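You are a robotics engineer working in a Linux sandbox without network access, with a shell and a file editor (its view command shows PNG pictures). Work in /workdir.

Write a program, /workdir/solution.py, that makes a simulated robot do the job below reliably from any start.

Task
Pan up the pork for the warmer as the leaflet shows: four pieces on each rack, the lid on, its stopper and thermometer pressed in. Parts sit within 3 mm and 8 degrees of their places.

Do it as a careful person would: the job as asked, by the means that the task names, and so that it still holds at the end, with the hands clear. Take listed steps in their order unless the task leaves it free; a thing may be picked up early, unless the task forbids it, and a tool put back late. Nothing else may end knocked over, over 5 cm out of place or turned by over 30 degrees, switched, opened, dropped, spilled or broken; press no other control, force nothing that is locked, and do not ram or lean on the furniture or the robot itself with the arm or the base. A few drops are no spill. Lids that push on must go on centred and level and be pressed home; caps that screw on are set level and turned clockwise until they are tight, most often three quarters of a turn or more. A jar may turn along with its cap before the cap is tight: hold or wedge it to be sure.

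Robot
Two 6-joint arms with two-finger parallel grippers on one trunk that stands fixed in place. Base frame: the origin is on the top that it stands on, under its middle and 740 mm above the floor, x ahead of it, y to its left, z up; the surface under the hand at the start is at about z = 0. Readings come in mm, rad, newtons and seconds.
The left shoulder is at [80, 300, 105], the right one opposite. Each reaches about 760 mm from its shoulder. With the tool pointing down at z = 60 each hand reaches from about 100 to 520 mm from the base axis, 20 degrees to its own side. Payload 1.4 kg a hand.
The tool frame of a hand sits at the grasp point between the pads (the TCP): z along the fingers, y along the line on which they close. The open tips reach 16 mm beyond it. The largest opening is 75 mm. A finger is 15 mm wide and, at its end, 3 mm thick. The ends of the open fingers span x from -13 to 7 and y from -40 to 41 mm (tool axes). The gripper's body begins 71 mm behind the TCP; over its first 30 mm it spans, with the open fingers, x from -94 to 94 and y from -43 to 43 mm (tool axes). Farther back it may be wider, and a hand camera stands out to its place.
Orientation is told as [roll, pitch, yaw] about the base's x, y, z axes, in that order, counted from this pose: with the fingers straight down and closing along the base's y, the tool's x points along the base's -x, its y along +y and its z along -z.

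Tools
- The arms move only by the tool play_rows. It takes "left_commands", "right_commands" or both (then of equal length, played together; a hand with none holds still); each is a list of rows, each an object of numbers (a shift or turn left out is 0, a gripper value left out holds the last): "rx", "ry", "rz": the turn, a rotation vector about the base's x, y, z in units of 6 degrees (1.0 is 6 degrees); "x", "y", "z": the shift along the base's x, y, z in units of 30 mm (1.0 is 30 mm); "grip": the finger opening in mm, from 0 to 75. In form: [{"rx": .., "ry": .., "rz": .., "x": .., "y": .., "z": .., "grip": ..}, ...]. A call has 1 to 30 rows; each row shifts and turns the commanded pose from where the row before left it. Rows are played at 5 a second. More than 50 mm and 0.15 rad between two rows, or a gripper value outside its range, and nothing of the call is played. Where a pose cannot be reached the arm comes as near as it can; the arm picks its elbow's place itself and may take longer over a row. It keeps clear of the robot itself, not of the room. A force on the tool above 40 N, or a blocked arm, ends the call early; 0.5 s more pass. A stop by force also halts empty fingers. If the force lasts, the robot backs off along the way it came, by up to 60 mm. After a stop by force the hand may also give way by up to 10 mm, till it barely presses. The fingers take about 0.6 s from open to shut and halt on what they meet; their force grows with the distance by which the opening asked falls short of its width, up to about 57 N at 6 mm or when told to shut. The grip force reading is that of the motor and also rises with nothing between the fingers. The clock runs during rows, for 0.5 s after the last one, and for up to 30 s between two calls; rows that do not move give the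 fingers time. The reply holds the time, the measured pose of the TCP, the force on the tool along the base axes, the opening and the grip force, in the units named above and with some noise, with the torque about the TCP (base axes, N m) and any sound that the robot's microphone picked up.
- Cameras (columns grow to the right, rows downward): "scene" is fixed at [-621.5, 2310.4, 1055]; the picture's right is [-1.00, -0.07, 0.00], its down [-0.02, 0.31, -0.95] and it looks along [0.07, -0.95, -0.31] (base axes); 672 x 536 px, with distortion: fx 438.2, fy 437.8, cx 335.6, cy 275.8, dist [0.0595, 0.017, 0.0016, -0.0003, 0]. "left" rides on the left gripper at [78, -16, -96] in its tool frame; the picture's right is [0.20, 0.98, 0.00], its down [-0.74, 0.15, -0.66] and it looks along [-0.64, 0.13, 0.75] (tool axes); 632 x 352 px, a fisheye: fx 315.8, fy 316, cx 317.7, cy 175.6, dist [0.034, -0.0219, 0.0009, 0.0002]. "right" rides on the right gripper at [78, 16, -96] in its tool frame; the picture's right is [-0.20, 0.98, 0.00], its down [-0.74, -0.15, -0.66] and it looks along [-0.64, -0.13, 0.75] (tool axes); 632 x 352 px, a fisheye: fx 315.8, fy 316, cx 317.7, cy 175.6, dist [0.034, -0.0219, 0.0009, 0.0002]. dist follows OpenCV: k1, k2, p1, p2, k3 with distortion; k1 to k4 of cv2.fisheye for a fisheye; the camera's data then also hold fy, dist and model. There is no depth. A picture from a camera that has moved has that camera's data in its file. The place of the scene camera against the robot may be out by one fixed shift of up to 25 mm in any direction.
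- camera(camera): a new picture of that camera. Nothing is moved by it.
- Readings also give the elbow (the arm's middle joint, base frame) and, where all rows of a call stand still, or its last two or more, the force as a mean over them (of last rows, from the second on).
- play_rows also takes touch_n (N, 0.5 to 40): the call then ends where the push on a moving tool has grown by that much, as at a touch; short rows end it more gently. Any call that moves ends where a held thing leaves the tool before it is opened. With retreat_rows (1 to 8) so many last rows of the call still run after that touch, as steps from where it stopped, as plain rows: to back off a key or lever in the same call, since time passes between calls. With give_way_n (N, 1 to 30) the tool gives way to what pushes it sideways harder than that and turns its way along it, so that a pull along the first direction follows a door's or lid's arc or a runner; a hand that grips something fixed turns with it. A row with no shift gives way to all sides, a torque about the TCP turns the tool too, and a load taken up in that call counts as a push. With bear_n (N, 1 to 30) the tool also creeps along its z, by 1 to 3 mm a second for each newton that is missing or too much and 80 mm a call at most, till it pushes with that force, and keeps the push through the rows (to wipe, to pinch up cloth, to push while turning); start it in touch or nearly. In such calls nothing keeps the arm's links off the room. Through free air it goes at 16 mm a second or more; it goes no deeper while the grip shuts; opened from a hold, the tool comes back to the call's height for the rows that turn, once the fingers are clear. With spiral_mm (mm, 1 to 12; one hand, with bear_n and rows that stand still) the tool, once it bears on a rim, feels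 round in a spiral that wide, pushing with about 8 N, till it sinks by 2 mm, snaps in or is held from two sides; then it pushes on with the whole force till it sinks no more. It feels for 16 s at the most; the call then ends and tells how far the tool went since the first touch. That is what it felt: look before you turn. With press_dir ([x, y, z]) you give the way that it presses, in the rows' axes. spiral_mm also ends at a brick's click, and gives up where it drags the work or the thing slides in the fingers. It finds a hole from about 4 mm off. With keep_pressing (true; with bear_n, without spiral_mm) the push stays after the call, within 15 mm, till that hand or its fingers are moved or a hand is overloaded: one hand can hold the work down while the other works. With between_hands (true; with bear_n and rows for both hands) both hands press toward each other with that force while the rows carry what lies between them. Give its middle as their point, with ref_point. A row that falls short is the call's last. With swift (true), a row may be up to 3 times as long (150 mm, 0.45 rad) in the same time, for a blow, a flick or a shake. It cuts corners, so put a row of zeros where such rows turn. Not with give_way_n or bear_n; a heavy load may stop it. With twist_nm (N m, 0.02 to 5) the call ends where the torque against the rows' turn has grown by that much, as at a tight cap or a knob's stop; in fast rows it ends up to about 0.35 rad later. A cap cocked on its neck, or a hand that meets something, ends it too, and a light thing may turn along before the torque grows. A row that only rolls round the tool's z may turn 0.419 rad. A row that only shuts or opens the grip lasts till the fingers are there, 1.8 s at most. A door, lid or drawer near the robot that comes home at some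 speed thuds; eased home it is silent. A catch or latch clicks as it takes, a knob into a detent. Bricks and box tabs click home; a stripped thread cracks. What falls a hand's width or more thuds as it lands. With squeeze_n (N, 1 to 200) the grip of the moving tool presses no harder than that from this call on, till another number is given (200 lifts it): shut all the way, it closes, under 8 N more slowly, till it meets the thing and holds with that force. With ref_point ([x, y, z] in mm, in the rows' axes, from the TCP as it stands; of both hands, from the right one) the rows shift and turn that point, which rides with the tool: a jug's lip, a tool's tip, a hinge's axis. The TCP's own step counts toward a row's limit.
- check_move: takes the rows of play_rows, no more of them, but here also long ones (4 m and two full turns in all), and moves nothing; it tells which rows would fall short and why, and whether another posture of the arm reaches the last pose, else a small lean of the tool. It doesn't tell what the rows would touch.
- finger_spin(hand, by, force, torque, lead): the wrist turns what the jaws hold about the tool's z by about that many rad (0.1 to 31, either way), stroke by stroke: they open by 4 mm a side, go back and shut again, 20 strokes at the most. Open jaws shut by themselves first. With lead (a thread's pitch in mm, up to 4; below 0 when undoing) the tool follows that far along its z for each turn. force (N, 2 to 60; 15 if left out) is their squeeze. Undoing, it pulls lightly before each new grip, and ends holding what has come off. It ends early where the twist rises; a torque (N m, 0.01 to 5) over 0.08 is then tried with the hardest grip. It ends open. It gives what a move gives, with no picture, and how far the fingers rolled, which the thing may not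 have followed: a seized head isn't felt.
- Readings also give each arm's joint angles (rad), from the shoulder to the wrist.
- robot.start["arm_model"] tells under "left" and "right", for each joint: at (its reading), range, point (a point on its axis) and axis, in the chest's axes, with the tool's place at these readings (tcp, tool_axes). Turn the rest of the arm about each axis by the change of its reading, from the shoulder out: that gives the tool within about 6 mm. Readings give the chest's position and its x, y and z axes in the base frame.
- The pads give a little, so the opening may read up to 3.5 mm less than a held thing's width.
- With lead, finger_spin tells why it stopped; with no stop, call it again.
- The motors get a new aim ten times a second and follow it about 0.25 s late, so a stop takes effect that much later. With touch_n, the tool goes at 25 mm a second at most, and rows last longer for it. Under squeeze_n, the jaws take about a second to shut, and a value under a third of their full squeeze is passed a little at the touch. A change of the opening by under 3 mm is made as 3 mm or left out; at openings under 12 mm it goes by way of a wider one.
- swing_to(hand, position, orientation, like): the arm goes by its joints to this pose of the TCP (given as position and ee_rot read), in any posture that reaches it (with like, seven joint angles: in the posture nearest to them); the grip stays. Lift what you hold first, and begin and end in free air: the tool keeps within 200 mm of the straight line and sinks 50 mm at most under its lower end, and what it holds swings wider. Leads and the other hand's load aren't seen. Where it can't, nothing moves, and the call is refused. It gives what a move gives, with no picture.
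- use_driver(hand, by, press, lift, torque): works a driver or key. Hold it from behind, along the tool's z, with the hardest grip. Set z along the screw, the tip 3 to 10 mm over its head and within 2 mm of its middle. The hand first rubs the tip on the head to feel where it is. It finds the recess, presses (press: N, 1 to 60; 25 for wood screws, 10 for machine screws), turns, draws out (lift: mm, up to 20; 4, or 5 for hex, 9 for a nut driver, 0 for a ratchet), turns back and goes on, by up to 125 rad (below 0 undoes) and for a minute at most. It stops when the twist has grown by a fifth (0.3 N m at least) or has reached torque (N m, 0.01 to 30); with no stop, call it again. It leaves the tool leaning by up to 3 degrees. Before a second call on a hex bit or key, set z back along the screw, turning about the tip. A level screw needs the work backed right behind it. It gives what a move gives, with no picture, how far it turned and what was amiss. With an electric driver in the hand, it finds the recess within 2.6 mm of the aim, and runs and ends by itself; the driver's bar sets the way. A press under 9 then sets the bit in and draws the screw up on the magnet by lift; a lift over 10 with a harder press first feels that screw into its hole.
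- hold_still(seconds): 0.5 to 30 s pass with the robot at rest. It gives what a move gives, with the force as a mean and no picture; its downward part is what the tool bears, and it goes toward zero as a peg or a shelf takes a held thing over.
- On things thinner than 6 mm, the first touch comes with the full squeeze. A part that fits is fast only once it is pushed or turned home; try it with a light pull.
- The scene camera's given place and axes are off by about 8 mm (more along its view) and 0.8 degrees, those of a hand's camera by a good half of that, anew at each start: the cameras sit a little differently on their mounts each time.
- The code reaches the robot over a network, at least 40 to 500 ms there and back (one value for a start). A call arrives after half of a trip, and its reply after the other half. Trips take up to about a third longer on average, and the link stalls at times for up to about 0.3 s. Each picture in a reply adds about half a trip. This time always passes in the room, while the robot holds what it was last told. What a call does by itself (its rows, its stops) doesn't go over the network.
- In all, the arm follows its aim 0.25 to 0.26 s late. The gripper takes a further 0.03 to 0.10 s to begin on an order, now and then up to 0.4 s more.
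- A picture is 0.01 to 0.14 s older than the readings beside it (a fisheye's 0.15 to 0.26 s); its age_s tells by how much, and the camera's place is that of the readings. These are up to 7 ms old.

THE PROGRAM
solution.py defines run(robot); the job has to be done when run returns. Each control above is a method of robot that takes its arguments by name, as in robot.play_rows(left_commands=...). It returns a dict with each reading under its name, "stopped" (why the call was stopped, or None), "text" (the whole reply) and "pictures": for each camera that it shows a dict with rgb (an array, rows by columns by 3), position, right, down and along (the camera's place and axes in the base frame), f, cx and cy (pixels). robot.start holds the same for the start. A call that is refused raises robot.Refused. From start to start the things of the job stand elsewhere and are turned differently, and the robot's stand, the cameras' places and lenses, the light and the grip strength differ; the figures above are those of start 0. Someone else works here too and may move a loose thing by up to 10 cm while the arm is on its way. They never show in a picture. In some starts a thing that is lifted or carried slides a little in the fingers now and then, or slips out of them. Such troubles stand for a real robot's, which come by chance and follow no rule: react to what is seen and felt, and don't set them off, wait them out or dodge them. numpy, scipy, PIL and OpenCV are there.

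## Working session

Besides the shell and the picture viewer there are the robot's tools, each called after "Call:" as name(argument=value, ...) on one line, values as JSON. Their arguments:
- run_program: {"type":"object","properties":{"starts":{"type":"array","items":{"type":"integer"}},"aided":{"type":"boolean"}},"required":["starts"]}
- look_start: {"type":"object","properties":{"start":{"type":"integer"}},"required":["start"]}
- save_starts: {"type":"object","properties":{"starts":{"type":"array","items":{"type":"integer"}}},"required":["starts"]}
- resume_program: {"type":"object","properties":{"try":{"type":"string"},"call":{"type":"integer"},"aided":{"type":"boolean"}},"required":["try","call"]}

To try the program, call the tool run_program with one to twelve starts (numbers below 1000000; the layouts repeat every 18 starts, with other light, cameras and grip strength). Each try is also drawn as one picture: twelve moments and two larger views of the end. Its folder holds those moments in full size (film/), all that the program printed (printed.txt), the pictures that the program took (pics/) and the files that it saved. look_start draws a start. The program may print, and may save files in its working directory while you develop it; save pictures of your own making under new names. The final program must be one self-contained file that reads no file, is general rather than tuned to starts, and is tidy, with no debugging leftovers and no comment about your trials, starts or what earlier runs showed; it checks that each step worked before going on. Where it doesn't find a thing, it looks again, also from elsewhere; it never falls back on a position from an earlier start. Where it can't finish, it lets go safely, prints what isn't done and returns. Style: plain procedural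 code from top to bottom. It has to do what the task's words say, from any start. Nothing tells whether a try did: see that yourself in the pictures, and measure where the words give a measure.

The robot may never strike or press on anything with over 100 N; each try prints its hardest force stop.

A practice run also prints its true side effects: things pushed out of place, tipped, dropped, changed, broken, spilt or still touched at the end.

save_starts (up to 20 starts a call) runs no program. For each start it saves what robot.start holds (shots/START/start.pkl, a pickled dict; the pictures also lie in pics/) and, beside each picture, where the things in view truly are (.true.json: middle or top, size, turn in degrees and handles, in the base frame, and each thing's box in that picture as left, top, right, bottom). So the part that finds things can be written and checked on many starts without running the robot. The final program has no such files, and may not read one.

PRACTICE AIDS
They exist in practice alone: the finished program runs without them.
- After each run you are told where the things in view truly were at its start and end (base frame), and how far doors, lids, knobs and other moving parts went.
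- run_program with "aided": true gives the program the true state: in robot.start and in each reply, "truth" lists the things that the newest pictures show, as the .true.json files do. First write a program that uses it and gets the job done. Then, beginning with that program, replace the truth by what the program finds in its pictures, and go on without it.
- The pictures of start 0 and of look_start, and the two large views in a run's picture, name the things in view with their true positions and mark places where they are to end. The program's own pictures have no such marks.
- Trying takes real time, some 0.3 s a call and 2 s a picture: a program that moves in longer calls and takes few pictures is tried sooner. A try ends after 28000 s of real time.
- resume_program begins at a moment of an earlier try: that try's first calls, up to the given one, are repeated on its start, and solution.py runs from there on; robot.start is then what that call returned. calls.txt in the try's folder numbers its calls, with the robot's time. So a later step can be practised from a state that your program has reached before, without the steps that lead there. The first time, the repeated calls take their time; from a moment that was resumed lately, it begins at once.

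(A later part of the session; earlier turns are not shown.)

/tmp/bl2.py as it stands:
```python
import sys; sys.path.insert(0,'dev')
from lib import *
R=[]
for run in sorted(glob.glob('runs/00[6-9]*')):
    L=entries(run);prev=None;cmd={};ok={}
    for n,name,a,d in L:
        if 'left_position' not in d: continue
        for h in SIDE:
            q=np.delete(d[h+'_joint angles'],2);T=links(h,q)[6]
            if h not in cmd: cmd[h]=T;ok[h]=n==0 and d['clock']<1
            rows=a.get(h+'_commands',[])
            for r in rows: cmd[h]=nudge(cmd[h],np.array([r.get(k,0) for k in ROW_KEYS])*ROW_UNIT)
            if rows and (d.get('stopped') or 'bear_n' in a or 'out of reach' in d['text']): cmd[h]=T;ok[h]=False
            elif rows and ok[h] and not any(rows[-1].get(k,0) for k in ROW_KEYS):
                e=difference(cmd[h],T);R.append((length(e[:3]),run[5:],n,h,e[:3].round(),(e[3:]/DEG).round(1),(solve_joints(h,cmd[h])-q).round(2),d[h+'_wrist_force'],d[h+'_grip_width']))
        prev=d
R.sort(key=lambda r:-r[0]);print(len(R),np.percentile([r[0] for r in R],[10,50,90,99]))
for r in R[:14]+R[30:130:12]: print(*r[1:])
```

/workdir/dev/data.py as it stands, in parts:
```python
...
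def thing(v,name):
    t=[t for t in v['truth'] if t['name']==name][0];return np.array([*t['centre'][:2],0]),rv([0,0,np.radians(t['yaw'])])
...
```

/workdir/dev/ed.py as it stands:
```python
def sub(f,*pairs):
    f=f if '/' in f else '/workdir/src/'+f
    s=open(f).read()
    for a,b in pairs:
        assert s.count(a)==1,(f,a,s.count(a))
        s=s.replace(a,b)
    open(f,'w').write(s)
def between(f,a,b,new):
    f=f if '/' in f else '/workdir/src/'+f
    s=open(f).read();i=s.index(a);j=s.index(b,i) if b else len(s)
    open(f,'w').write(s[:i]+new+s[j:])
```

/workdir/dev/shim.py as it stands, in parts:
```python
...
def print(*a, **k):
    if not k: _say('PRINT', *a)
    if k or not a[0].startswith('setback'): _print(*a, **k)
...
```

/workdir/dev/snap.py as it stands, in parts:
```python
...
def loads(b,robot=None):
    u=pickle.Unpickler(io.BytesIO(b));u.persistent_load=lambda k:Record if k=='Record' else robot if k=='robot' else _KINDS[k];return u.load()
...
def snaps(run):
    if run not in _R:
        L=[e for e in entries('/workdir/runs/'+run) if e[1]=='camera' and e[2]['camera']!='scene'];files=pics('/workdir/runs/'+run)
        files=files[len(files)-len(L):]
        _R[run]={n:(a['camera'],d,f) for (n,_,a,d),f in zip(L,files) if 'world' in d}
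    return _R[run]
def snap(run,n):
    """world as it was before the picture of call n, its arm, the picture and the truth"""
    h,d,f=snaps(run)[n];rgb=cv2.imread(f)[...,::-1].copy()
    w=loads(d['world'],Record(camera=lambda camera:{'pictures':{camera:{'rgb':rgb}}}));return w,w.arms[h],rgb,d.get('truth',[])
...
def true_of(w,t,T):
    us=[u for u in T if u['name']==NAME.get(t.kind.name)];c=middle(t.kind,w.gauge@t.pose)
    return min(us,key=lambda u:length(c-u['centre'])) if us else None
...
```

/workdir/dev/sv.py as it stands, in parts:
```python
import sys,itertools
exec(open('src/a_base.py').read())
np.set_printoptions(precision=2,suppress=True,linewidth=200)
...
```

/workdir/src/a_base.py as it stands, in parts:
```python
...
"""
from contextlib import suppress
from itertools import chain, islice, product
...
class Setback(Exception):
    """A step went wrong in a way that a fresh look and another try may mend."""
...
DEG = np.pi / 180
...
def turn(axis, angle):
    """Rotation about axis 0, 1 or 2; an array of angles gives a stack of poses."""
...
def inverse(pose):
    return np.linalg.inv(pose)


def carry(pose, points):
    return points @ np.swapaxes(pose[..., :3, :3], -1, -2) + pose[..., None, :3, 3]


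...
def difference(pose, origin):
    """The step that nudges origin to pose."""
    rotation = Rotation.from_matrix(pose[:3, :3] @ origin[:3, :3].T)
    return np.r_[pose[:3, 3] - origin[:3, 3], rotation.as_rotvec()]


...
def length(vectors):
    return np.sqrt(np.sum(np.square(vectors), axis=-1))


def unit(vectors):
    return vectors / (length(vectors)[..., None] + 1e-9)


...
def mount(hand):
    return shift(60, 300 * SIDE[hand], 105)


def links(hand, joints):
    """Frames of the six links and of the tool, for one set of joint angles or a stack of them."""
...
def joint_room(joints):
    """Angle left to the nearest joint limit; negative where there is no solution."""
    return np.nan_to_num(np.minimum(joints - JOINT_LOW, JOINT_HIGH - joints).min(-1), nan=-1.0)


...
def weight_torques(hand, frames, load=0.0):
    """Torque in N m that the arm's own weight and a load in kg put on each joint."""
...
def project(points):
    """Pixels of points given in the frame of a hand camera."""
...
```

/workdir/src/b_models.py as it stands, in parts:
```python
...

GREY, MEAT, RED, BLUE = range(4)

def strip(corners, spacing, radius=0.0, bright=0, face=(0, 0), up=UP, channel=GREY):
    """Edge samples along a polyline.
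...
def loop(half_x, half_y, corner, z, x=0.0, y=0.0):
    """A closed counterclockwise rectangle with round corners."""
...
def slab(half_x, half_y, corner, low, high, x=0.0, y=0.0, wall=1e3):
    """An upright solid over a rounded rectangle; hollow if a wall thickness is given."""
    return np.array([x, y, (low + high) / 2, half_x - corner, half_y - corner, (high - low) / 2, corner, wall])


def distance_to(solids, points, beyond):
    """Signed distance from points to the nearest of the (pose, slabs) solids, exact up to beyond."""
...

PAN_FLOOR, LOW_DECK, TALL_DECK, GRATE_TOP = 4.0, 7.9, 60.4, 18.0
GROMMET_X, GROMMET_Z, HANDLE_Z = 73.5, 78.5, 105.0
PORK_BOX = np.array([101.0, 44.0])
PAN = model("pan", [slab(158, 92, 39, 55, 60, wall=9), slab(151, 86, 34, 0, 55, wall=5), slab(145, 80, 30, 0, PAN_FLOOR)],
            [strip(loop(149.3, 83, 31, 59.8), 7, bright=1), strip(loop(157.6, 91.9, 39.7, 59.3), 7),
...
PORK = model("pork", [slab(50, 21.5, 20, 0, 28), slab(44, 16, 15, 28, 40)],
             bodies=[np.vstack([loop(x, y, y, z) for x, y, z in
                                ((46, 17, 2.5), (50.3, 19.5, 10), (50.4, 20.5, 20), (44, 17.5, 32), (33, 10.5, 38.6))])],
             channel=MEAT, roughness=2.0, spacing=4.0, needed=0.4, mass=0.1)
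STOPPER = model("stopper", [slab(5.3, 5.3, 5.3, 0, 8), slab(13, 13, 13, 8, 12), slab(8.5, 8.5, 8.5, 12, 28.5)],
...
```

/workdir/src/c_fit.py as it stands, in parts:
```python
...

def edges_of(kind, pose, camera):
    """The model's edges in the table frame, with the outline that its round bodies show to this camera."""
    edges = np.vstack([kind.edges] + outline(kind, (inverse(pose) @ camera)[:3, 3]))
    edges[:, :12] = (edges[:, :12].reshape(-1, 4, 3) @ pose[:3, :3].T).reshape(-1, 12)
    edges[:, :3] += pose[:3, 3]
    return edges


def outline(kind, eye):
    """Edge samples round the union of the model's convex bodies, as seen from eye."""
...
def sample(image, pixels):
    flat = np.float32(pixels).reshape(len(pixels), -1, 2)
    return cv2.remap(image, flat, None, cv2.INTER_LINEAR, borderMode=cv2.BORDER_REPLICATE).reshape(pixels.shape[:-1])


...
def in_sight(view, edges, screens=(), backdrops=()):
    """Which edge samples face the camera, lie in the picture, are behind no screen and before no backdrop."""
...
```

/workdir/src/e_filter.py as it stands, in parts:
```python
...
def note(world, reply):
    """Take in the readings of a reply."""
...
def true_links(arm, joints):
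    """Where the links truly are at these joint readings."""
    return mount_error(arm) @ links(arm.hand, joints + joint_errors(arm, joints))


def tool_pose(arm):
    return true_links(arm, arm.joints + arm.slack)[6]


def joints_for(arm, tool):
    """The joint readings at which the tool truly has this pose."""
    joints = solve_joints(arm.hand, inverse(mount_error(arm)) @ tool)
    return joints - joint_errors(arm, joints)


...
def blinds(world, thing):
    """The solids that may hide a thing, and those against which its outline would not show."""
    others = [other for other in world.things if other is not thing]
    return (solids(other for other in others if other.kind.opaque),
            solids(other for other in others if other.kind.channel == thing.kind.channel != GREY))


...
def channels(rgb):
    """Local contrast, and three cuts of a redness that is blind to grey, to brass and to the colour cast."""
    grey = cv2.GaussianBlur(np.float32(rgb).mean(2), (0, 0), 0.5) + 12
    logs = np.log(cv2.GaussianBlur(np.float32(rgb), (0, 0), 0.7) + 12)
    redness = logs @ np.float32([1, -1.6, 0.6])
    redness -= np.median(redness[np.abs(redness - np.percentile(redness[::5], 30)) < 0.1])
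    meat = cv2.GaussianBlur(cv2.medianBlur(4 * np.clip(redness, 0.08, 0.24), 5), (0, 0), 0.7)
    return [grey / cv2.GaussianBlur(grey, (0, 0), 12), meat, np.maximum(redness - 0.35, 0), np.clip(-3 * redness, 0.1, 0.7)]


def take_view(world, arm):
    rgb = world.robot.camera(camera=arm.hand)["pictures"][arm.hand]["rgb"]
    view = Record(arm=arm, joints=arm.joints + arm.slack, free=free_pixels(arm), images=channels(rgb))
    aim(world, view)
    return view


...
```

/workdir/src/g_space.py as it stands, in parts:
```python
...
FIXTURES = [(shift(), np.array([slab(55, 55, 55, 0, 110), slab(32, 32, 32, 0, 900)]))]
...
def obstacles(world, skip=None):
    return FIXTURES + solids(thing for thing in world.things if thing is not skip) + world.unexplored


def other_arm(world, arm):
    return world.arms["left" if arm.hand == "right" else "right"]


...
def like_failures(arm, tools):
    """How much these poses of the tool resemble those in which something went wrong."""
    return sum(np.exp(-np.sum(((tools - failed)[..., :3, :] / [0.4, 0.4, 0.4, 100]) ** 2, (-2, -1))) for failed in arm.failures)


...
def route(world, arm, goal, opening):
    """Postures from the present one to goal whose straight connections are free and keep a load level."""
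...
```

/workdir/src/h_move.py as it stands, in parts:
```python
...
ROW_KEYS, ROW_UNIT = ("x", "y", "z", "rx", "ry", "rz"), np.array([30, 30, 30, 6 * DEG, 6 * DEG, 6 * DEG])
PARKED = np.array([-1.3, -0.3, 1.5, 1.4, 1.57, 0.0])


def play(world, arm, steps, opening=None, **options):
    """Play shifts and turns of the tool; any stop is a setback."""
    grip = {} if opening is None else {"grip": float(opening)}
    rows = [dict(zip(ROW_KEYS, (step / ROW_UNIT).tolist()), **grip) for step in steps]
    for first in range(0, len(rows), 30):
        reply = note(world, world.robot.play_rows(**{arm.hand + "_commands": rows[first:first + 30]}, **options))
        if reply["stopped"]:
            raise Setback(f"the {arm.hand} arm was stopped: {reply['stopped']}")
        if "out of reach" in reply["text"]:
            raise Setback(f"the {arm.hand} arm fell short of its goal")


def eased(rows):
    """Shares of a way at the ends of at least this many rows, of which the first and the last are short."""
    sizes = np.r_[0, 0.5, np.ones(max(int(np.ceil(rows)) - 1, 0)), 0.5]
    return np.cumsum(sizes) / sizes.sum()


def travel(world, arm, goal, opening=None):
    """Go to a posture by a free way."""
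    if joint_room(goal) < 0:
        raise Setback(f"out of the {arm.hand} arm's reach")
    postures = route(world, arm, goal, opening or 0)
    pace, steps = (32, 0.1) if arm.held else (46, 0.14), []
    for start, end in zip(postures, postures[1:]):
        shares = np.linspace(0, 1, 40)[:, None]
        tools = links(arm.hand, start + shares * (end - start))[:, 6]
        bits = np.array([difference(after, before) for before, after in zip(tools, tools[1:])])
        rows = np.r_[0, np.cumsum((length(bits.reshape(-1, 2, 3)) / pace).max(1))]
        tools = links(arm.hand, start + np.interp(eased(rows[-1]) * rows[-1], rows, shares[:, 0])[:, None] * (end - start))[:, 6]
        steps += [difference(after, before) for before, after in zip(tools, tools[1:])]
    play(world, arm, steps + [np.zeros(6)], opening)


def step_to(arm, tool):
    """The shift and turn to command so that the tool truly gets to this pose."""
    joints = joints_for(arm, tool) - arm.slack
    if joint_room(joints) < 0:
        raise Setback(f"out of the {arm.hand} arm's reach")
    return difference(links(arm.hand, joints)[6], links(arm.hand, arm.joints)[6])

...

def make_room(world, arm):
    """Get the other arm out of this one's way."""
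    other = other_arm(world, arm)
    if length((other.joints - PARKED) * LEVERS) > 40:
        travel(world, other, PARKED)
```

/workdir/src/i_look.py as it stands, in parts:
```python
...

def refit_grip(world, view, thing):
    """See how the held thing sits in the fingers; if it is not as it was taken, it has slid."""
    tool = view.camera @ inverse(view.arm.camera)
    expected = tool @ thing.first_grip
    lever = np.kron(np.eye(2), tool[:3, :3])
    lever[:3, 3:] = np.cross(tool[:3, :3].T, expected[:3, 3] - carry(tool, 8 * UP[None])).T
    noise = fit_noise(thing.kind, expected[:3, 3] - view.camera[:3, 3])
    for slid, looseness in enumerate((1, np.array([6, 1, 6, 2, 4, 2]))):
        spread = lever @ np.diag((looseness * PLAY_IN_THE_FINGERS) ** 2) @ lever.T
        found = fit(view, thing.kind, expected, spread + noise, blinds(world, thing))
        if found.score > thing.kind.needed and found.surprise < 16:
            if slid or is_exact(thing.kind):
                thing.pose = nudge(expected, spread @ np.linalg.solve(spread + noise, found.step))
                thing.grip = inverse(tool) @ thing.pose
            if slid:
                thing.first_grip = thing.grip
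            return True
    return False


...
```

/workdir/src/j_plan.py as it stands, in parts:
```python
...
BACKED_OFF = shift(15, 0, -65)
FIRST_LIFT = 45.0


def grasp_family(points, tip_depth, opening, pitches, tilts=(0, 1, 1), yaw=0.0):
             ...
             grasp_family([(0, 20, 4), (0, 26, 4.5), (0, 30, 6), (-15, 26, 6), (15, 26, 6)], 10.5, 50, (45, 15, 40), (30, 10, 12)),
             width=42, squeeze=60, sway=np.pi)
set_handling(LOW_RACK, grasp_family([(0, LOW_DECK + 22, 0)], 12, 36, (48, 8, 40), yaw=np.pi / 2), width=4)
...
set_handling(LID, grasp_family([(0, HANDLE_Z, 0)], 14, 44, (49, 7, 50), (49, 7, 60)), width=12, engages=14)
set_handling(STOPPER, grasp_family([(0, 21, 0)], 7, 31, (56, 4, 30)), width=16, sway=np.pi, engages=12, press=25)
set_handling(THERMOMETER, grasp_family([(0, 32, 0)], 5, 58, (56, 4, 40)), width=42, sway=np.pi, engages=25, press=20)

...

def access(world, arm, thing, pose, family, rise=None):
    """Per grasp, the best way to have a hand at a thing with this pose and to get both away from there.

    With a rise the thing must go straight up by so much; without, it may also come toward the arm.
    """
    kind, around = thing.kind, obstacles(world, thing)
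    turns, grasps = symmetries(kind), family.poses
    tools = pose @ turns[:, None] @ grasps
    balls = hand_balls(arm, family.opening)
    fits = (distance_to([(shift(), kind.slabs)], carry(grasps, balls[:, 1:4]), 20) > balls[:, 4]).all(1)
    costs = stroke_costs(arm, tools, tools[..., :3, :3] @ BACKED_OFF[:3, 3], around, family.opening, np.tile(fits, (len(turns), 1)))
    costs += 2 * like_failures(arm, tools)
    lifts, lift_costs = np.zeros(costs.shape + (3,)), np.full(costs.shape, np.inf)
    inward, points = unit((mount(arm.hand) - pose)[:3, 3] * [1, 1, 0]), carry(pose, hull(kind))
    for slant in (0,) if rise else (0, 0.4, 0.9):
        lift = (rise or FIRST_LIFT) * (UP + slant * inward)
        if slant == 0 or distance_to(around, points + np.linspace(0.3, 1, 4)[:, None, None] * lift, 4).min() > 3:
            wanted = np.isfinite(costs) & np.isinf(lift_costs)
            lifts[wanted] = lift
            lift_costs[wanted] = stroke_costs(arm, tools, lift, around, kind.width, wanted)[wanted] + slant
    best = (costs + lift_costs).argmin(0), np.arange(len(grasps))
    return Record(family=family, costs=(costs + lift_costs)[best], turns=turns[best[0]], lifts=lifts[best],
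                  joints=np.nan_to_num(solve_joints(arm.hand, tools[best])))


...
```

View /workdir/v/a.jpg

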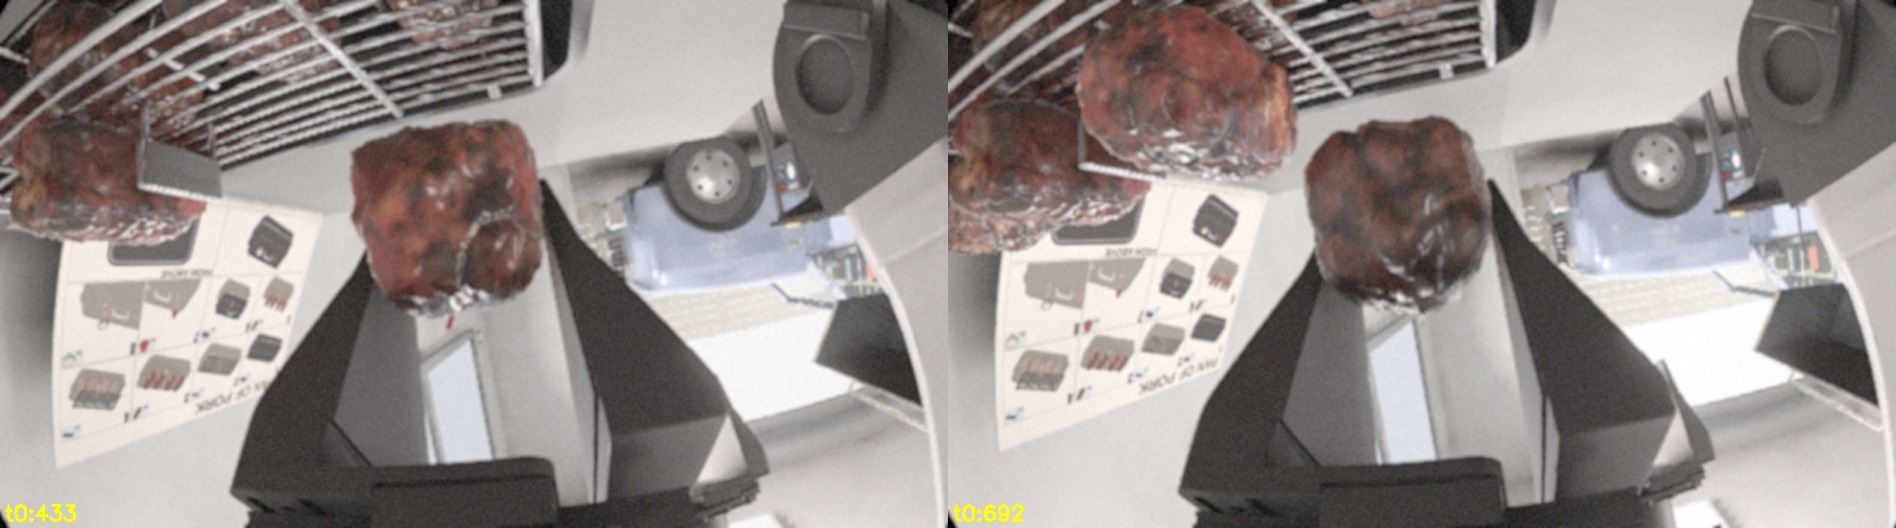

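```bash
cd /workdir; sed -i 's/^R.sort.*/R=[r for r in R if r[0]>17];R.sort(key=lambda r:length(np.array(r[7])));print(len(R))/; s/^for r in R\[:14\].*/for r in R[:16]: print(round(r[0]),*r[1:])/' /tmp/bl2.py; python3 /tmp/bl2.py
```

```text
265
18 009_start8 555 left [12. -2. 14.] [-0.4 -3.3 -0.5] [-0.    0.01 -0.03 -0.04 -0.01 -0.01] [-0.2, -0.2, -1.7] 11.5
21 009_start3 377 left [-20.   2.  -6.] [ 0.2  5.1 -1. ] [-0.    0.    0.    0.08 -0.02 -0.02] [2.6, -0.5, 0.0] 3.6
18 009_start8 630 left [-12.   0. -14.] [ 0.1  4.2 -0.4] [-0.    0.01  0.02  0.04 -0.03  0.01] [1.6, -0.3, 2.1] 11.5
27 009_start3 378 left [-26.   2.  -8.] [ 0.6  6.4 -0.9] [ 0.    0.    0.01  0.1  -0.01 -0.01] [2.2, -1.5, 0.4] 3.6
19 009_start8 587 left [13. -3. 14.] [-0.7 -4.2 -0.3] [-0.   -0.   -0.02 -0.05  0.01 -0.02] [0.5, 0.2, -2.7] 11.5
18 009_start8 802 left [ -9.  -2. -16.] [-1.8  5.3  0.9] [-0.    0.02  0.01  0.07  0.02  0.  ] [0.7, -0.1, 2.8] 11.5
23 009_start13 99 right [-15. -11. -13.] [-4.   3.   1.6] [ 0.01  0.02  0.01  0.05 -0.03 -0.01] [2.3, -0.7, 1.6] 54.9
21 009_start8 659 left [12. -4. 17.] [-0.8 -4.7 -0.3] [ 0.01 -0.01 -0.02 -0.06 -0.01  0.01] [-0.2, 0.0, -3.3] 11.5
19 008_start4 106 left [11.  1. 15.] [ 0.2 -4.6  0.4] [ 0.   -0.02 -0.01 -0.05  0.03 -0.  ] [0.2, -0.3, -3.3] 11.5
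20 008_start4 134 left [12. -1. 16.] [-0.1 -4.9  0.2] [ 0.   -0.02 -0.02 -0.05  0.03 -0.  ] [0.5, 1.1, -3.1] 11.5
22 009_start4 455 left [12. -3. 18.] [-1.4 -5.5 -0.3] [-0.01 -0.03 -0.01 -0.05 -0.03 -0.  ] [-0.4, -0.3, -3.4] 11.5
21 008_start4 104 left [12. -0. 17.] [-0.2 -5.5  0.4] [ 0.   -0.02 -0.01 -0.06  0.03 -0.  ] [1.3, 0.5, -3.2] 11.5
18 008_start4 107 left [11.  2. 15.] [ 0.3 -4.4  0.3] [-0.   -0.02 -0.01 -0.04  0.03 -0.01] [-0.2, -0.5, -3.5] 11.5
17 009_start8 720 left [10. -5. 13.] [-1.5 -3.   0. ] [ 0.01  0.   -0.02 -0.03 -0.02  0.02] [0.0, 1.1, -3.4] 11.5
17 009_start8 770 left [ -8.  -5. -14.] [-3.3  5.1  0.4] [ 0.    0.02  0.02  0.06 -0.    0.02] [0.4, -0.2, 3.6] 11.5
22 009_start4 461 left [12. -3. 19.] [-1.3 -5.3 -0.1] [-0.   -0.03 -0.02 -0.05 -0.03  0.01] [0.7, 0.8, -3.5] 11.5
```

```bash
cd /workdir; cat dev/w8.py; cat dev/q6.py | head -40; cat dev/t1.py
```

```text
# crops of rolled pieces in survey pictures
from lib import *
import sys
ims=[]
for run in ('006_start1','006_start6','006_start9','006_start12','006_start7','006_start16'):
    S=shots('runs/'+run);T=truth('runs/'+run)
    for t in [t for t in T if t['name']=='pork piece' and t['tilt']>40]:
        c=[]
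        for s in S:
            arm=Record(hand=s['hand'],errors=USUAL_ERRORS.copy(),held=None);cam=true_links(arm,s['joints'])[6]@camera_mount(s['hand'])
            P=carry(inverse(cam),np.array([t['centre']]));u=project(P)[0]
            if P[0,2]>0 and 40<u[0]<590 and 30<u[1]<320: c.append((length(P[0]),u,s,cam))
        row=[]
        for d,u,s,cam in sorted(c,key=lambda x:x[0])[:6]:
            n=int(190*316/d);im=cv2.resize(cv2.getRectSubPix(s['rgb'][...,::-1].copy(),(n,n),tuple(map(float,u))),(300,300),interpolation=cv2.INTER_CUBIC)
            e=turn(2,-t['yaw']*DEG)[:3,:3]@unit(cam[:3,3]-t['centre']);im=(255*(im/255)**.7).astype(np.uint8)
            cv2.putText(im,f"{run[9:]} {t['tilt']} {e.round(1)}",(3,292),0,.55,(0,255,255),1);row.append(im)
        ims+=row+[np.zeros((300,300,3),np.uint8)]*(6-len(row))
grid(ims,6)
import sys,re,numpy as np
for run in sys.argv[1:]:
    kind=None;out=''
    for l in open(run+'/dev.txt',errors='ignore'):
        m=re.search(r'\[(\d+) .*PLAN \w+ (\w+) .*lean (\d+) tilt (\S+)',l)
        if m: kind=m[2];lean=m[3];first=True
        m=re.search(r'\[(\d+) .*held (\w+) \[([^\]]*)\] \[([^\]]*)\] err \[([^\]]*)\] yaw (\S+) tilt (\d+)/(\d+)',l)
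        if m and kind=='pork':
            d=np.array((m[3]+' '+m[4]).split(),float);e=np.array(m[5].split(),float)
            if abs(d).max()>0 or abs(e).max()>4 or int(m[8])>6 or m[2]=='False':
                out+=f"{' |' if first else ''} {m[1]}{'' if m[2]=='True' else 'F'}{'S' if abs(d).max()>0 else ''} L{lean} e({e[0]:.0f},{e[2]:.0f}) t{m[7]}/{m[8]}";first=False
    print(run[-7:],out)
# offline survey test on logged runs
from lib import *
import lib,sys,time
NAME={'pan':'small roaster pan','low rack':'low pan rack','tall rack':'tall pan rack','lid':'domed pan lid','grate':'cooling grate','pork':'pork piece','stopper':'vent stopper','thermometer':'pan thermometer','leaflet':'leaflet'}
def replay(run,upto=42):
    L=entries(run);S={v['n']:v for v in shots(run)}
    rob=Record(start=L[0][3]);w=new_world(rob);V=[]
    for n,name,a,d in L[1:]:
        if len(V)==20: break
        if 'left_position' in d: note(w,d)
        if n in S:
            rob.camera=lambda camera:{'pictures':{camera:{'rgb':S[n]['rgb']}}};arm=w.arms[S[n]['hand']];v=take_view(w,arm);v.n=n;v.rgb=S[n]['rgb'];V.append(v)
            if arm.opening>70: f=find_camera_mount(arm,v);v.mount=(round(f.score,2),round(f.surprise))
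    return w,V
def gauge(w,T):
    A=[];B=[]
    for t in w.things:
        if t.pose is not None and t.kind in(PAN,GRATE,LOW_RACK,TALL_RACK,LID): A.append(t.pose[:2,3]);B.append([u for u in T if u['name']==NAME[t.kind.name]][0]['centre'][:2])
    A=np.array(A);B=np.array(B);a=A-A.mean(0);b=B-B.mean(0);th=np.arctan2((a[:,0]*b[:,1]-a[:,1]*b[:,0]).sum(),(a*b).sum());return shift(*B.mean(0))@turn(2,th)@shift(*-A.mean(0))
ERR=[]
def compare(w,T,verbose=True):
    G=gauge(w,T);out=''
    for t in w.things:
        if t.pose is None: out+=f' MISSING {t.kind.name} |';continue
        if t.kind is HOLDER: continue
        p=G@t.pose;c=middle(t.kind,p);us=[u for u in T if u['name']==NAME[t.kind.name]]
        if not us: out+=f' notruth {t.kind.name} {c} |';continue
        u=min(us,key=lambda u:length(c-u['centre']));e=turn(2,-heading(p))[:3,:3]@(c-u['centre']);dy=((heading(p)/DEG-u['yaw']+90)%180-90)*(t.kind.period>0)
        dt=np.arccos(min(p[2,2],1))/DEG-u['tilt']
        if t.kind is PORK and u['tilt']<3: ERR.append([*e,dy,dt])
        bad=np.abs(e).max()>(3 if t.kind is not LEAFLET else 10) or abs(dy)>4 or 6<abs(dt)<60
        if bad or verbose: out+=f" {t.kind.name[:4]} {e.round(1)} {dy:.1f} t{u['tilt']}/{u['tilt']+dt:.0f} |"
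    return out
def surveyed(run):
    w,V=replay(run);tours=[V,[]];lib.tour=lambda w,stray=0:tours.pop(0);survey(w);return w,V,truth(run)
if __name__=='__main__':
  for s in sys.argv[1:]:
    run='runs/'+s if 'start' in s else f'runs/006_start{s}';t0=time.process_time();w,V,T=surveyed(run)
    print(s,round(time.process_time()-t0),compare(w,T,len(sys.argv)==2),flush=True)
    pickle.dump((w.arms,w.things,w.spread),open(f'/tmp/world{s}.pkl','wb'))
  print('pork rms',np.sqrt(np.mean(np.square(ERR),0)))
```

```bash
cd /workdir; cat > /tmp/e1.py <<'E'
import sys; sys.path.insert(0,'/workdir/dev')
from ed import *
sub('a_base.py',('from contextlib import suppress','import re\nfrom contextlib import suppress'))
between('h_move.py','def play(','def make_room(','''def play(world, arm, steps, opening=None, **options):
    """Play shifts and turns of the tool and give what the robot has to tell; any stop is a setback."""
    grip, text = {} if opening is None else {"grip": float(opening)}, ""
    rows = [dict(zip(ROW_KEYS, (step / ROW_UNIT).tolist()), **grip) for step in steps]
    for first in range(0, len(rows), 30):
        reply = note(world, world.robot.play_rows(**{arm.hand + "_commands": rows[first:first + 30]}, **options))
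        text += reply["text"]
        if reply["stopped"]:
            raise Setback(f"the {arm.hand} arm was stopped: {reply['stopped']}")
        if any(float(gap) > 6 for gap in re.findall(r"short by ([\\d.]+) mm", text)):
            raise Setback(f"the {arm.hand} arm fell short of its goal")
    return text


def weight(arm):
    return 9.81 * arm.held.kind.mass if arm.held else 0.0


def braced(arm, joints, push=0.0):
    """The angles to command so that the soft joints stay at these under the load and a push straight down."""
    frames = true_links(arm, joints)
    per_newton = (weight_torques(arm.hand, frames, 1 / 9.81) - weight_torques(arm.hand, frames)) / STIFFNESS
    return joints + np.multiply(push - weight(arm), per_newton)


def steps_through(arm, postures):
    tools = links(arm.hand, postures)[:, 6]
    return [difference(after, before) for before, after in zip(tools, tools[1:])]


def eased(rows):
    """Shares of a way at the ends of at least this many rows, of which the first and the last are short."""
    sizes = np.r_[0, 0.5, np.ones(max(int(np.ceil(rows)) - 1, 0)), 0.5]
    return np.cumsum(sizes) / sizes.sum()


def travel(world, arm, goal, opening=None):
    """Go to a posture by a free way."""
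    if joint_room(goal) < 0:
        raise Setback(f"out of the {arm.hand} arm's reach")
    postures = braced(arm, route(world, arm, goal, opening or 0))
    pace, steps = (32, 0.1) if arm.held else (46, 0.14), []
    for start, end in zip(postures, postures[1:]):
        shares = np.linspace(0, 1, 40)
        bits = np.reshape(steps_through(arm, start + np.outer(shares, end - start)), (-1, 2, 3))
        rows = np.r_[0, np.cumsum((length(bits) / pace).max(1))]
        steps += steps_through(arm, start + np.outer(np.interp(eased(rows[-1]) * rows[-1], rows, shares), end - start))
    play(world, arm, steps + [np.zeros(6)], opening)


def step_to(arm, tool):
    """The shift and turn to command so that the tool truly gets to this pose."""
    joints = joints_for(arm, tool) - arm.slack
    if joint_room(joints) < -0.03:
        raise Setback(f"out of the {arm.hand} arm's reach")
    return steps_through(arm, braced(arm, np.array([arm.joints, joints])))[0]


def slide(world, arm, tool, pace=15.0, **options):
    """Move the tool straight to a pose, by pace mm a row."""
    step = step_to(arm, tool)
    shares = np.diff(eased(max(length(step[:3]) / pace, length(step[3:]) / 0.06)))
    play(world, arm, np.r_[shares, 0][:, None] * step, **options)


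def settle(world, arm, tool, within=0.7):
    """Take out what friction and sag have left of a move; false, and eased off again, if something is in the way."""
    lag = np.zeros(6)
    for _ in range(4):
        step = step_to(arm, tool)
        if length(step[:3]) < within and length(step[3:]) < within / 80:
            break
        slide(world, arm, tool)
        lag += step_to(arm, tool)
        if length(lag[:3]) > 10:
            play(world, arm, [-lag / 3] * 3)
            return False
    return True


def grip(world, arm, opening, squeeze=200):
    play(world, arm, [np.zeros(6)], opening, squeeze_n=squeeze)


def change_push(world, arm, before, after):
    """Go over from one push straight down to another without moving the tool."""
    pushes = np.linspace(before, after, 3)[:, None]
    play(world, arm, steps_through(arm, braced(arm, arm.joints, pushes)) + [np.zeros(6)])


def press(world, arm, most):
    """Push straight down, harder and harder, and ease off again; true if something snapped home."""
    postures, snapped, done = braced(arm, arm.joints, np.arange(0, most + 1, 2)[:, None]), False, 0
    while not snapped and done + 1 < len(postures):
        snapped = "snap" in play(world, arm, steps_through(arm, postures[done:done + 3]) + [np.zeros(6)])
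        done += 2
    play(world, arm, steps_through(arm, postures[done::-2]) + [np.zeros(6)])
    return snapped


''')
sub('h_move.py',('PARKED = np.array([-1.3, -0.3, 1.5, 1.4, 1.57, 0.0])\n','PARKED = np.array([-1.3, -0.3, 1.5, 1.4, 1.57, 0.0])\nSTIFFNESS = np.array([80, 80, 80, 10, 10, 10])\n'))
sub('j_plan.py',('engages=12, press=25','engages=12, press=32'),('engages=25, press=20','engages=25, press=32'),
 ('''def access(world, arm, thing, pose, family, rise=None):''','''def press_costs(arm, tools, force):
    """What a push costs: the more the wrist yields the more, and much if it can't be commanded at all."""
    joints = np.nan_to_num(joints_for(arm, tools))
    aims = braced(arm, joints, force)
    possible = (joint_room(aims) > 0) & (distance_to(FIXTURES, links(arm.hand, aims)[..., 6, :3, 3], 60) > 50)
    return 3 * length(aims - joints) + 8 * ~possible


def access(world, arm, thing, pose, family, rise=None):'''),
 ('''    costs += 2 * like_failures(arm, tools)
''','''    costs += 2 * like_failures(arm, tools) + (press_costs(arm, tools, kind.press) if rise and kind.press else 0)
'''),
 ('kind, around = thing.kind, obstacles(world, thing)\n    turns','kind, around = thing.kind, obstacles(world, thing) + [(mount(other_arm(world, arm).hand), PARKED_ARM)]\n    turns'),
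 ('FIRST_LIFT = 45.0\n','FIRST_LIFT = 45.0\nPARKED_ARM = np.array([slab(125, 125, 125, 0, 350)])\n'),
 ('squeeze=60','squeeze=25'))
E
python3 /tmp/e1.py; python3 dev/q6.py runs/009_start{0,1,2,4,5,8,13,15} | cut -c1-700
```

```text
_start0  | 151S L10 e(-2,-2) t26/1 | 382 L33 e(-1,-5) t1/3 385S L33 e(-1,-13) t15/2 | 519F L10 e(2,-1) t0/0 522F L10 e(2,-0) t0/1 | 615S L46 e(-8,-7) t6/1 619 L46 e(-9,-7) t1/6 | 884 L50 e(-2,-5) t0/2
_start1  | 146S L40 e(3,-2) t2/1 | 171S L9 e(-0,-15) t2/1 | 368 L41 e(6,-1) t2/2 | 400 L20 e(-2,1) t1/122 403 L20 e(-2,-0) t0/123 | 432 L10 e(-2,-2) t1/124 435 L10 e(-2,-3) t0/124 | 464F L8 e(-2,-2) t0/2 466F L8 e(-1,-2) t1/3 | 531S L46 e(10,-2) t2/1 534 L46 e(10,-2) t0/2
_start2  | 179 L18 e(-1,-2) t2/11 182 L18 e(-1,-2) t0/9 | 211 L22 e(4,3) t0/3 215 L22 e(5,3) t0/3 | 420S L10 e(5,-2) t13/0
_start4  | 278F L10 e(-1,0) t0/0 | 331S L10 e(1,-12) t7/1 334F L10 e(1,-12) t0/8 | 357S L1 e(4,-12) t11/1 361 L1 e(1,-12) t0/10 | 386F L10 e(1,-0) t1/1 389F L10 e(1,-1) t0/0 | 416S L14 e(5,-8) t3/2
_start5  | 195S L10 e(1,-10) t18/1 198 L10 e(4,-10) t0/18 | 351F L24 e(-2,-2) t2/15 354F L24 e(-3,-1) t0/13 | 377S L10 e(-1,-13) t11/1 380F L10 e(2,-14) t0/10 | 408 L10 e(-0,-5) t1/3 412 L10 e(-1,-5) t1/3 | 463S L20 e(-1,-9) t14/1 467 L20 e(-4,-8) t1/16 | 491 L10 e(-4,-5) t1/4 493 L10 e(-4,-5) t0/4 | 515S L30 e(0,-7) t16/1 | 539S L30 e(-2,-8) t15/1 | 565S L30 e(-1,-7) t16/1
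_start8  | 144F L28 e(-2,1) t0/2 | 255 L49 e(4,-1) t3/3 | 311S L10 e(-6,-5) t10/3 | 353 L41 e(2,-1) t0/7 356 L41 e(-1,-4) t0/8 | 389F L10 e(-4,-2) t4/4 | 479 L20 e(2,-0) t4/8 | 519 L40 e(0,-1) t3/8
start13  | 85 L3 e(2,-5) t1/26 88 L3 e(2,-4) t0/27 | 149S L20 e(2,-8) t13/1 | 176F L9 e(-0,-1) t0/1 | 201S L10 e(-4,-8) t6/1 | 275S L0 e(4,-11) t12/0 | 534F L1 e(-1,0) t1/1 537F L1 e(-0,-0) t0/1 | 559S L20 e(1,-7) t20/2 563 L20 e(-2,-8) t2/20 | 591S L9 e(-7,-13) t25/2 595 L9 e(1,-14) t0/23 | 653 L10 e(4,-6) t2/5 | 700S L40 e(-4,-6) t4/5 | 785F L40 e(-3,2) t3/7 | 813 L22 e(-2,1) t3/7 | 844F L40 e(-1,1) t3/7 | 877 L1 e(-7,-1) t3/5 | 896 L40 e(2,-1) t4/7
start15  | 120 L6 e(3,-5) t1/25 123 L6 e(2,-5) t0/26 | 213 L10 e(5,0) t0/0 | 355S L10 e(-7,-13) t9/1 | 380 L25 e(-3,-4) t0/5 | 410 L11 e(-6,-4) t1/0 413S L11 e(-4,-13) t1/0
```

```bash
cd /workdir; cat > /tmp/e2.py <<'E'
import sys; sys.path.insert(0,'/workdir/dev')
from ed import *
sub('b_models.py',('GREY, MEAT, RED, BLUE = range(4)','GREY, MEAT, RED, BLUE, MOTTLE = range(5)'),
 ('PORK_BOX = np.array([101.0, 44.0])\n','''PORK_BOX = np.array([104.0, 46.0])
PORK_PROFILE = np.array([(30, 1, 0), (41, 12, 0.3), (46, 17, 2.5), (50.3, 19.5, 10), (50.4, 20.5, 20), (44, 17.5, 32),
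                         (33, 10.5, 38.6), (23, 0.5, 40)])
'''),
 ('''             bodies=[np.vstack([loop(x, y, y, z) for x, y, z in
                                ((46, 17, 2.5), (50.3, 19.5, 10), (50.4, 20.5, 20), (44, 17.5, 32), (33, 10.5, 38.6))])],
''','''             bodies=[np.vstack([loop(x, y, y, z) for x, y, z in PORK_PROFILE[2:-1]])], skin=skin(PORK_PROFILE, 2.5),
'''),
 ('''PAN_FLOOR, LOW_DECK''','''def skin(profile, spacing):
    """Samples all over a loaf that is given by the half length, half width and height of its contours."""
    parts = []
    for low, high in zip(profile, profile[1:]):
        _, out, up = high - low
        count = round(np.hypot(out, up) / spacing)
        for x, y, z in low + np.outer(np.arange(count) + 0.5, high - low) / count:
            parts.append(strip(loop(x, y, y, z), spacing, face=unit(np.array([up, -out]))))
    return np.vstack(parts)


PAN_FLOOR, LOW_DECK'''))
sub('c_fit.py',('''def edges_of(kind, pose, camera):
    """The model's edges in the table frame, with the outline that its round bodies show to this camera."""
    edges = np.vstack([kind.edges] + outline(kind, (inverse(pose) @ camera)[:3, 3]))
    edges[:, :12] = (edges[:, :12].reshape(-1, 4, 3) @ pose[:3, :3].T).reshape(-1, 12)
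    edges[:, :3] += pose[:3, 3]
    return edges
''','''def carry_edges(pose, edges):
    directions = edges[:, 3:12].reshape(-1, 3, 3) @ pose[:3, :3].T
    return np.hstack([carry(pose, edges[:, :3]), directions.reshape(-1, 9), edges[:, 12:]])


def edges_of(kind, pose, camera):
    """The model's edges in the table frame, with the outline that its round bodies show to this camera."""
    return carry_edges(pose, np.vstack([kind.edges] + outline(kind, (inverse(pose) @ camera)[:3, 3])))
'''))
sub('e_filter.py',('''    return [grey / cv2.GaussianBlur(grey, (0, 0), 12), meat, np.maximum(redness - 0.35, 0), np.clip(-3 * redness, 0.1, 0.7)]
''','''    mottle = np.log(np.maximum(np.float32(rgb) @ np.float32([1, 0, -0.7]), 0) + 15)
    return [grey / cv2.GaussianBlur(grey, (0, 0), 12), meat, np.maximum(redness - 0.35, 0), np.clip(-3 * redness, 0.1, 0.7),
            cv2.GaussianBlur(mottle, (0, 0), 1.5) - cv2.GaussianBlur(mottle, (0, 0), 10)]
'''),('"""Local contrast, and three cuts of a redness that is blind to grey, to brass and to the colour cast."""',
'"""Local contrast, three cuts of a redness that is blind to grey, brass and colour cast, and a mottle without glints."""'))
sub('i_look.py',('''def refit_grip(''','''def skin_in_sight(world, view, thing):
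    """The points of a piece's skin that a picture shows squarely, and which of them look like meat."""
    samples = carry_edges(thing.pose, thing.kind.skin)
    samples = samples[np.sum(unit(view.camera[:3, 3] - samples[:, :3]) * samples[:, 9:12], 1) > 0.4]
    points = samples[in_sight(view, samples, blinds(world, thing)[0]), :3]
    if len(points) < 0.25 * len(samples):
        return points[:0], np.zeros(0, bool)
    return points, sample(view.images[MEAT], project(carry(inverse(view.camera), points))) > 0.5


def mottle_at(view, points):
    """The pattern of meat at points in the tool frame, scaled so that equal patterns have the product 1."""
    values = sample(view.images[MOTTLE], project(carry(inverse(view.arm.camera), points)))
    return unit(values - values.mean(-1, keepdims=True))


def note_mottle(world, arm):
    """Note how the piece that has just been taken looks; false if there is no meat between the fingers."""
    view, thing = take_view(world, arm), arm.held
    points, is_meat = skin_in_sight(world, view, thing)
    thing.marks = carry(inverse(tool_pose(arm)), points[is_meat])
    thing.mottle = mottle_at(view, thing.marks) if is_meat.any() else None
    return is_meat.sum() > 0.7 * len(points)


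def track_grip(view, thing):
    """See by its mottle how a held piece has slid and turned between the fingers."""
    best = np.zeros(3)
    for size, counts in ((1, (9, 9, 21)), (0.3, (7, 7, 11)), (0.08, (5, 5, 7))):
        tries = best + size * np.array(list(product(*(np.linspace(-1, 1, count) for count in counts))))
        moves = turn(1, tries[:, 2] * 40 * DEG)
        moves[:, [0, 2], 3] = 12 * tries[:, :2]
        matches = mottle_at(view, carry(moves, thing.marks)) @ thing.mottle
        index = np.argmax(matches - 0.12 * length(tries) ** 2)
        best = tries[index]
    thing.match = matches[index]
    if matches[index] > 0.45:
        thing.grip = moves[index] @ thing.first_grip
        thing.pose = tool_pose(view.arm) @ thing.grip
    return matches[index] > 0.45


def refit_grip('''))
E
python3 /tmp/e2.py; cat > dev/tr1.py <<'E'
# pair tracking on held pork pictures
import sys,re,time; sys.path.insert(0,'dev')
from snap import *
ims=[]
for run in sys.argv[1:]:
    H=[n for n,(h,d,f) in snaps(run).items() if (lambda a:a.held and a.held.kind is PORK)(loads(d['world']).arms[h])]
    for a,b in zip(H,H[1:]):
        if b-a>6: continue
        w,arm,rgb,T=snap(run,a);t=arm.held;t.grip=t.first_grip;t.pose=tool_pose(arm)@t.grip;ok=note_mottle(w,arm);u=true_of(w,t,T)
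        w2,arm2,rgb2,T2=snap(run,b);t2=arm2.held;t2.marks,t2.mottle,t2.first_grip=t.marks,t.mottle,t.grip;t2.grip=t.grip;t0=time.time()
        if t.mottle is None: print(run,a,'none');continue
        track_grip(take_view(w2,arm2),t2);d=difference(t2.grip@inverse(t.grip),np.eye(4))
        print(run[9:],a,b,ok,len(t.marks),'%.2f'%t2.match,d[[0,2]].round(1),(d[4]/DEG).round(1),u and u['tilt'],true_of(w2,t2,T2) and true_of(w2,t2,T2)['tilt'],'%.2fs'%(time.time()-t0))
E
OMP_NUM_THREADS=1 python3 dev/tr1.py 009_start2 009_start8
```

```text
2 89 92 True 334 0.98 [-0.  0.] -0.0 1 1 0.10s
2 117 120 True 314 0.95 [0. 0.] 0.0 1 2 0.05s
2 146 149 True 352 0.98 [0. 0.] -0.0 1 2 0.06s
2 179 182 True 359 0.97 [ 0. -0.] -0.0 11 9 0.06s
2 211 215 True 331 0.99 [0. 0.] -0.0 3 3 0.06s
2 244 247 True 349 0.98 [0. 0.] -0.0 1 1 0.06s
2 331 334 True 178 0.98 [ 0. -0.] 0.0 1 1 0.04s
2 357 360 True 159 0.96 [0. 0.] -0.0 1 1 0.04s
2 386 389 True 345 0.96 [-0.  0.] 0.0 1 1 0.06s
2 417 420 True 307 0.99 [ 0. -0.] -0.0 1 0 0.05s
2 446 448 True 146 0.97 [ 0. -0.] 0.0 2 2 0.04s
2 474 477 True 322 0.93 [0. 0.] -0.0 1 0 0.05s
8 86 88 True 314 0.98 [ 0. -0.] 0.0 0 1 0.06s
8 111 114 True 291 0.98 [0. 0.] -0.0 2 1 0.06s
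8 141 144 True 182 0.91 [0. 0.] -0.0 1 2 0.04s
8 172 175 True 317 0.88 [0.5 0. ] 1.1 1 1 0.05s
8 250 255 True 154 0.92 [-0.7 -0.7] -1.3 2 3 0.04s
8 279 282 True 390 0.97 [0. 0.] 0.0 5 5 0.07s
8 308 311 True 325 0.99 [0. 0.] 0.0 3 3 0.05s
8 353 356 False 129 0.87 [-1.  0.] -1.1 7 8 0.03s
8 385 389 True 302 0.97 [ 0. -0.] 0.0 3 4 0.06s
8 415 418 True 387 0.99 [ 0. -0.] 0.0 0 1 0.06s
8 445 448 True 297 0.97 [0. 0.] -0.0 3 4 0.05s
```

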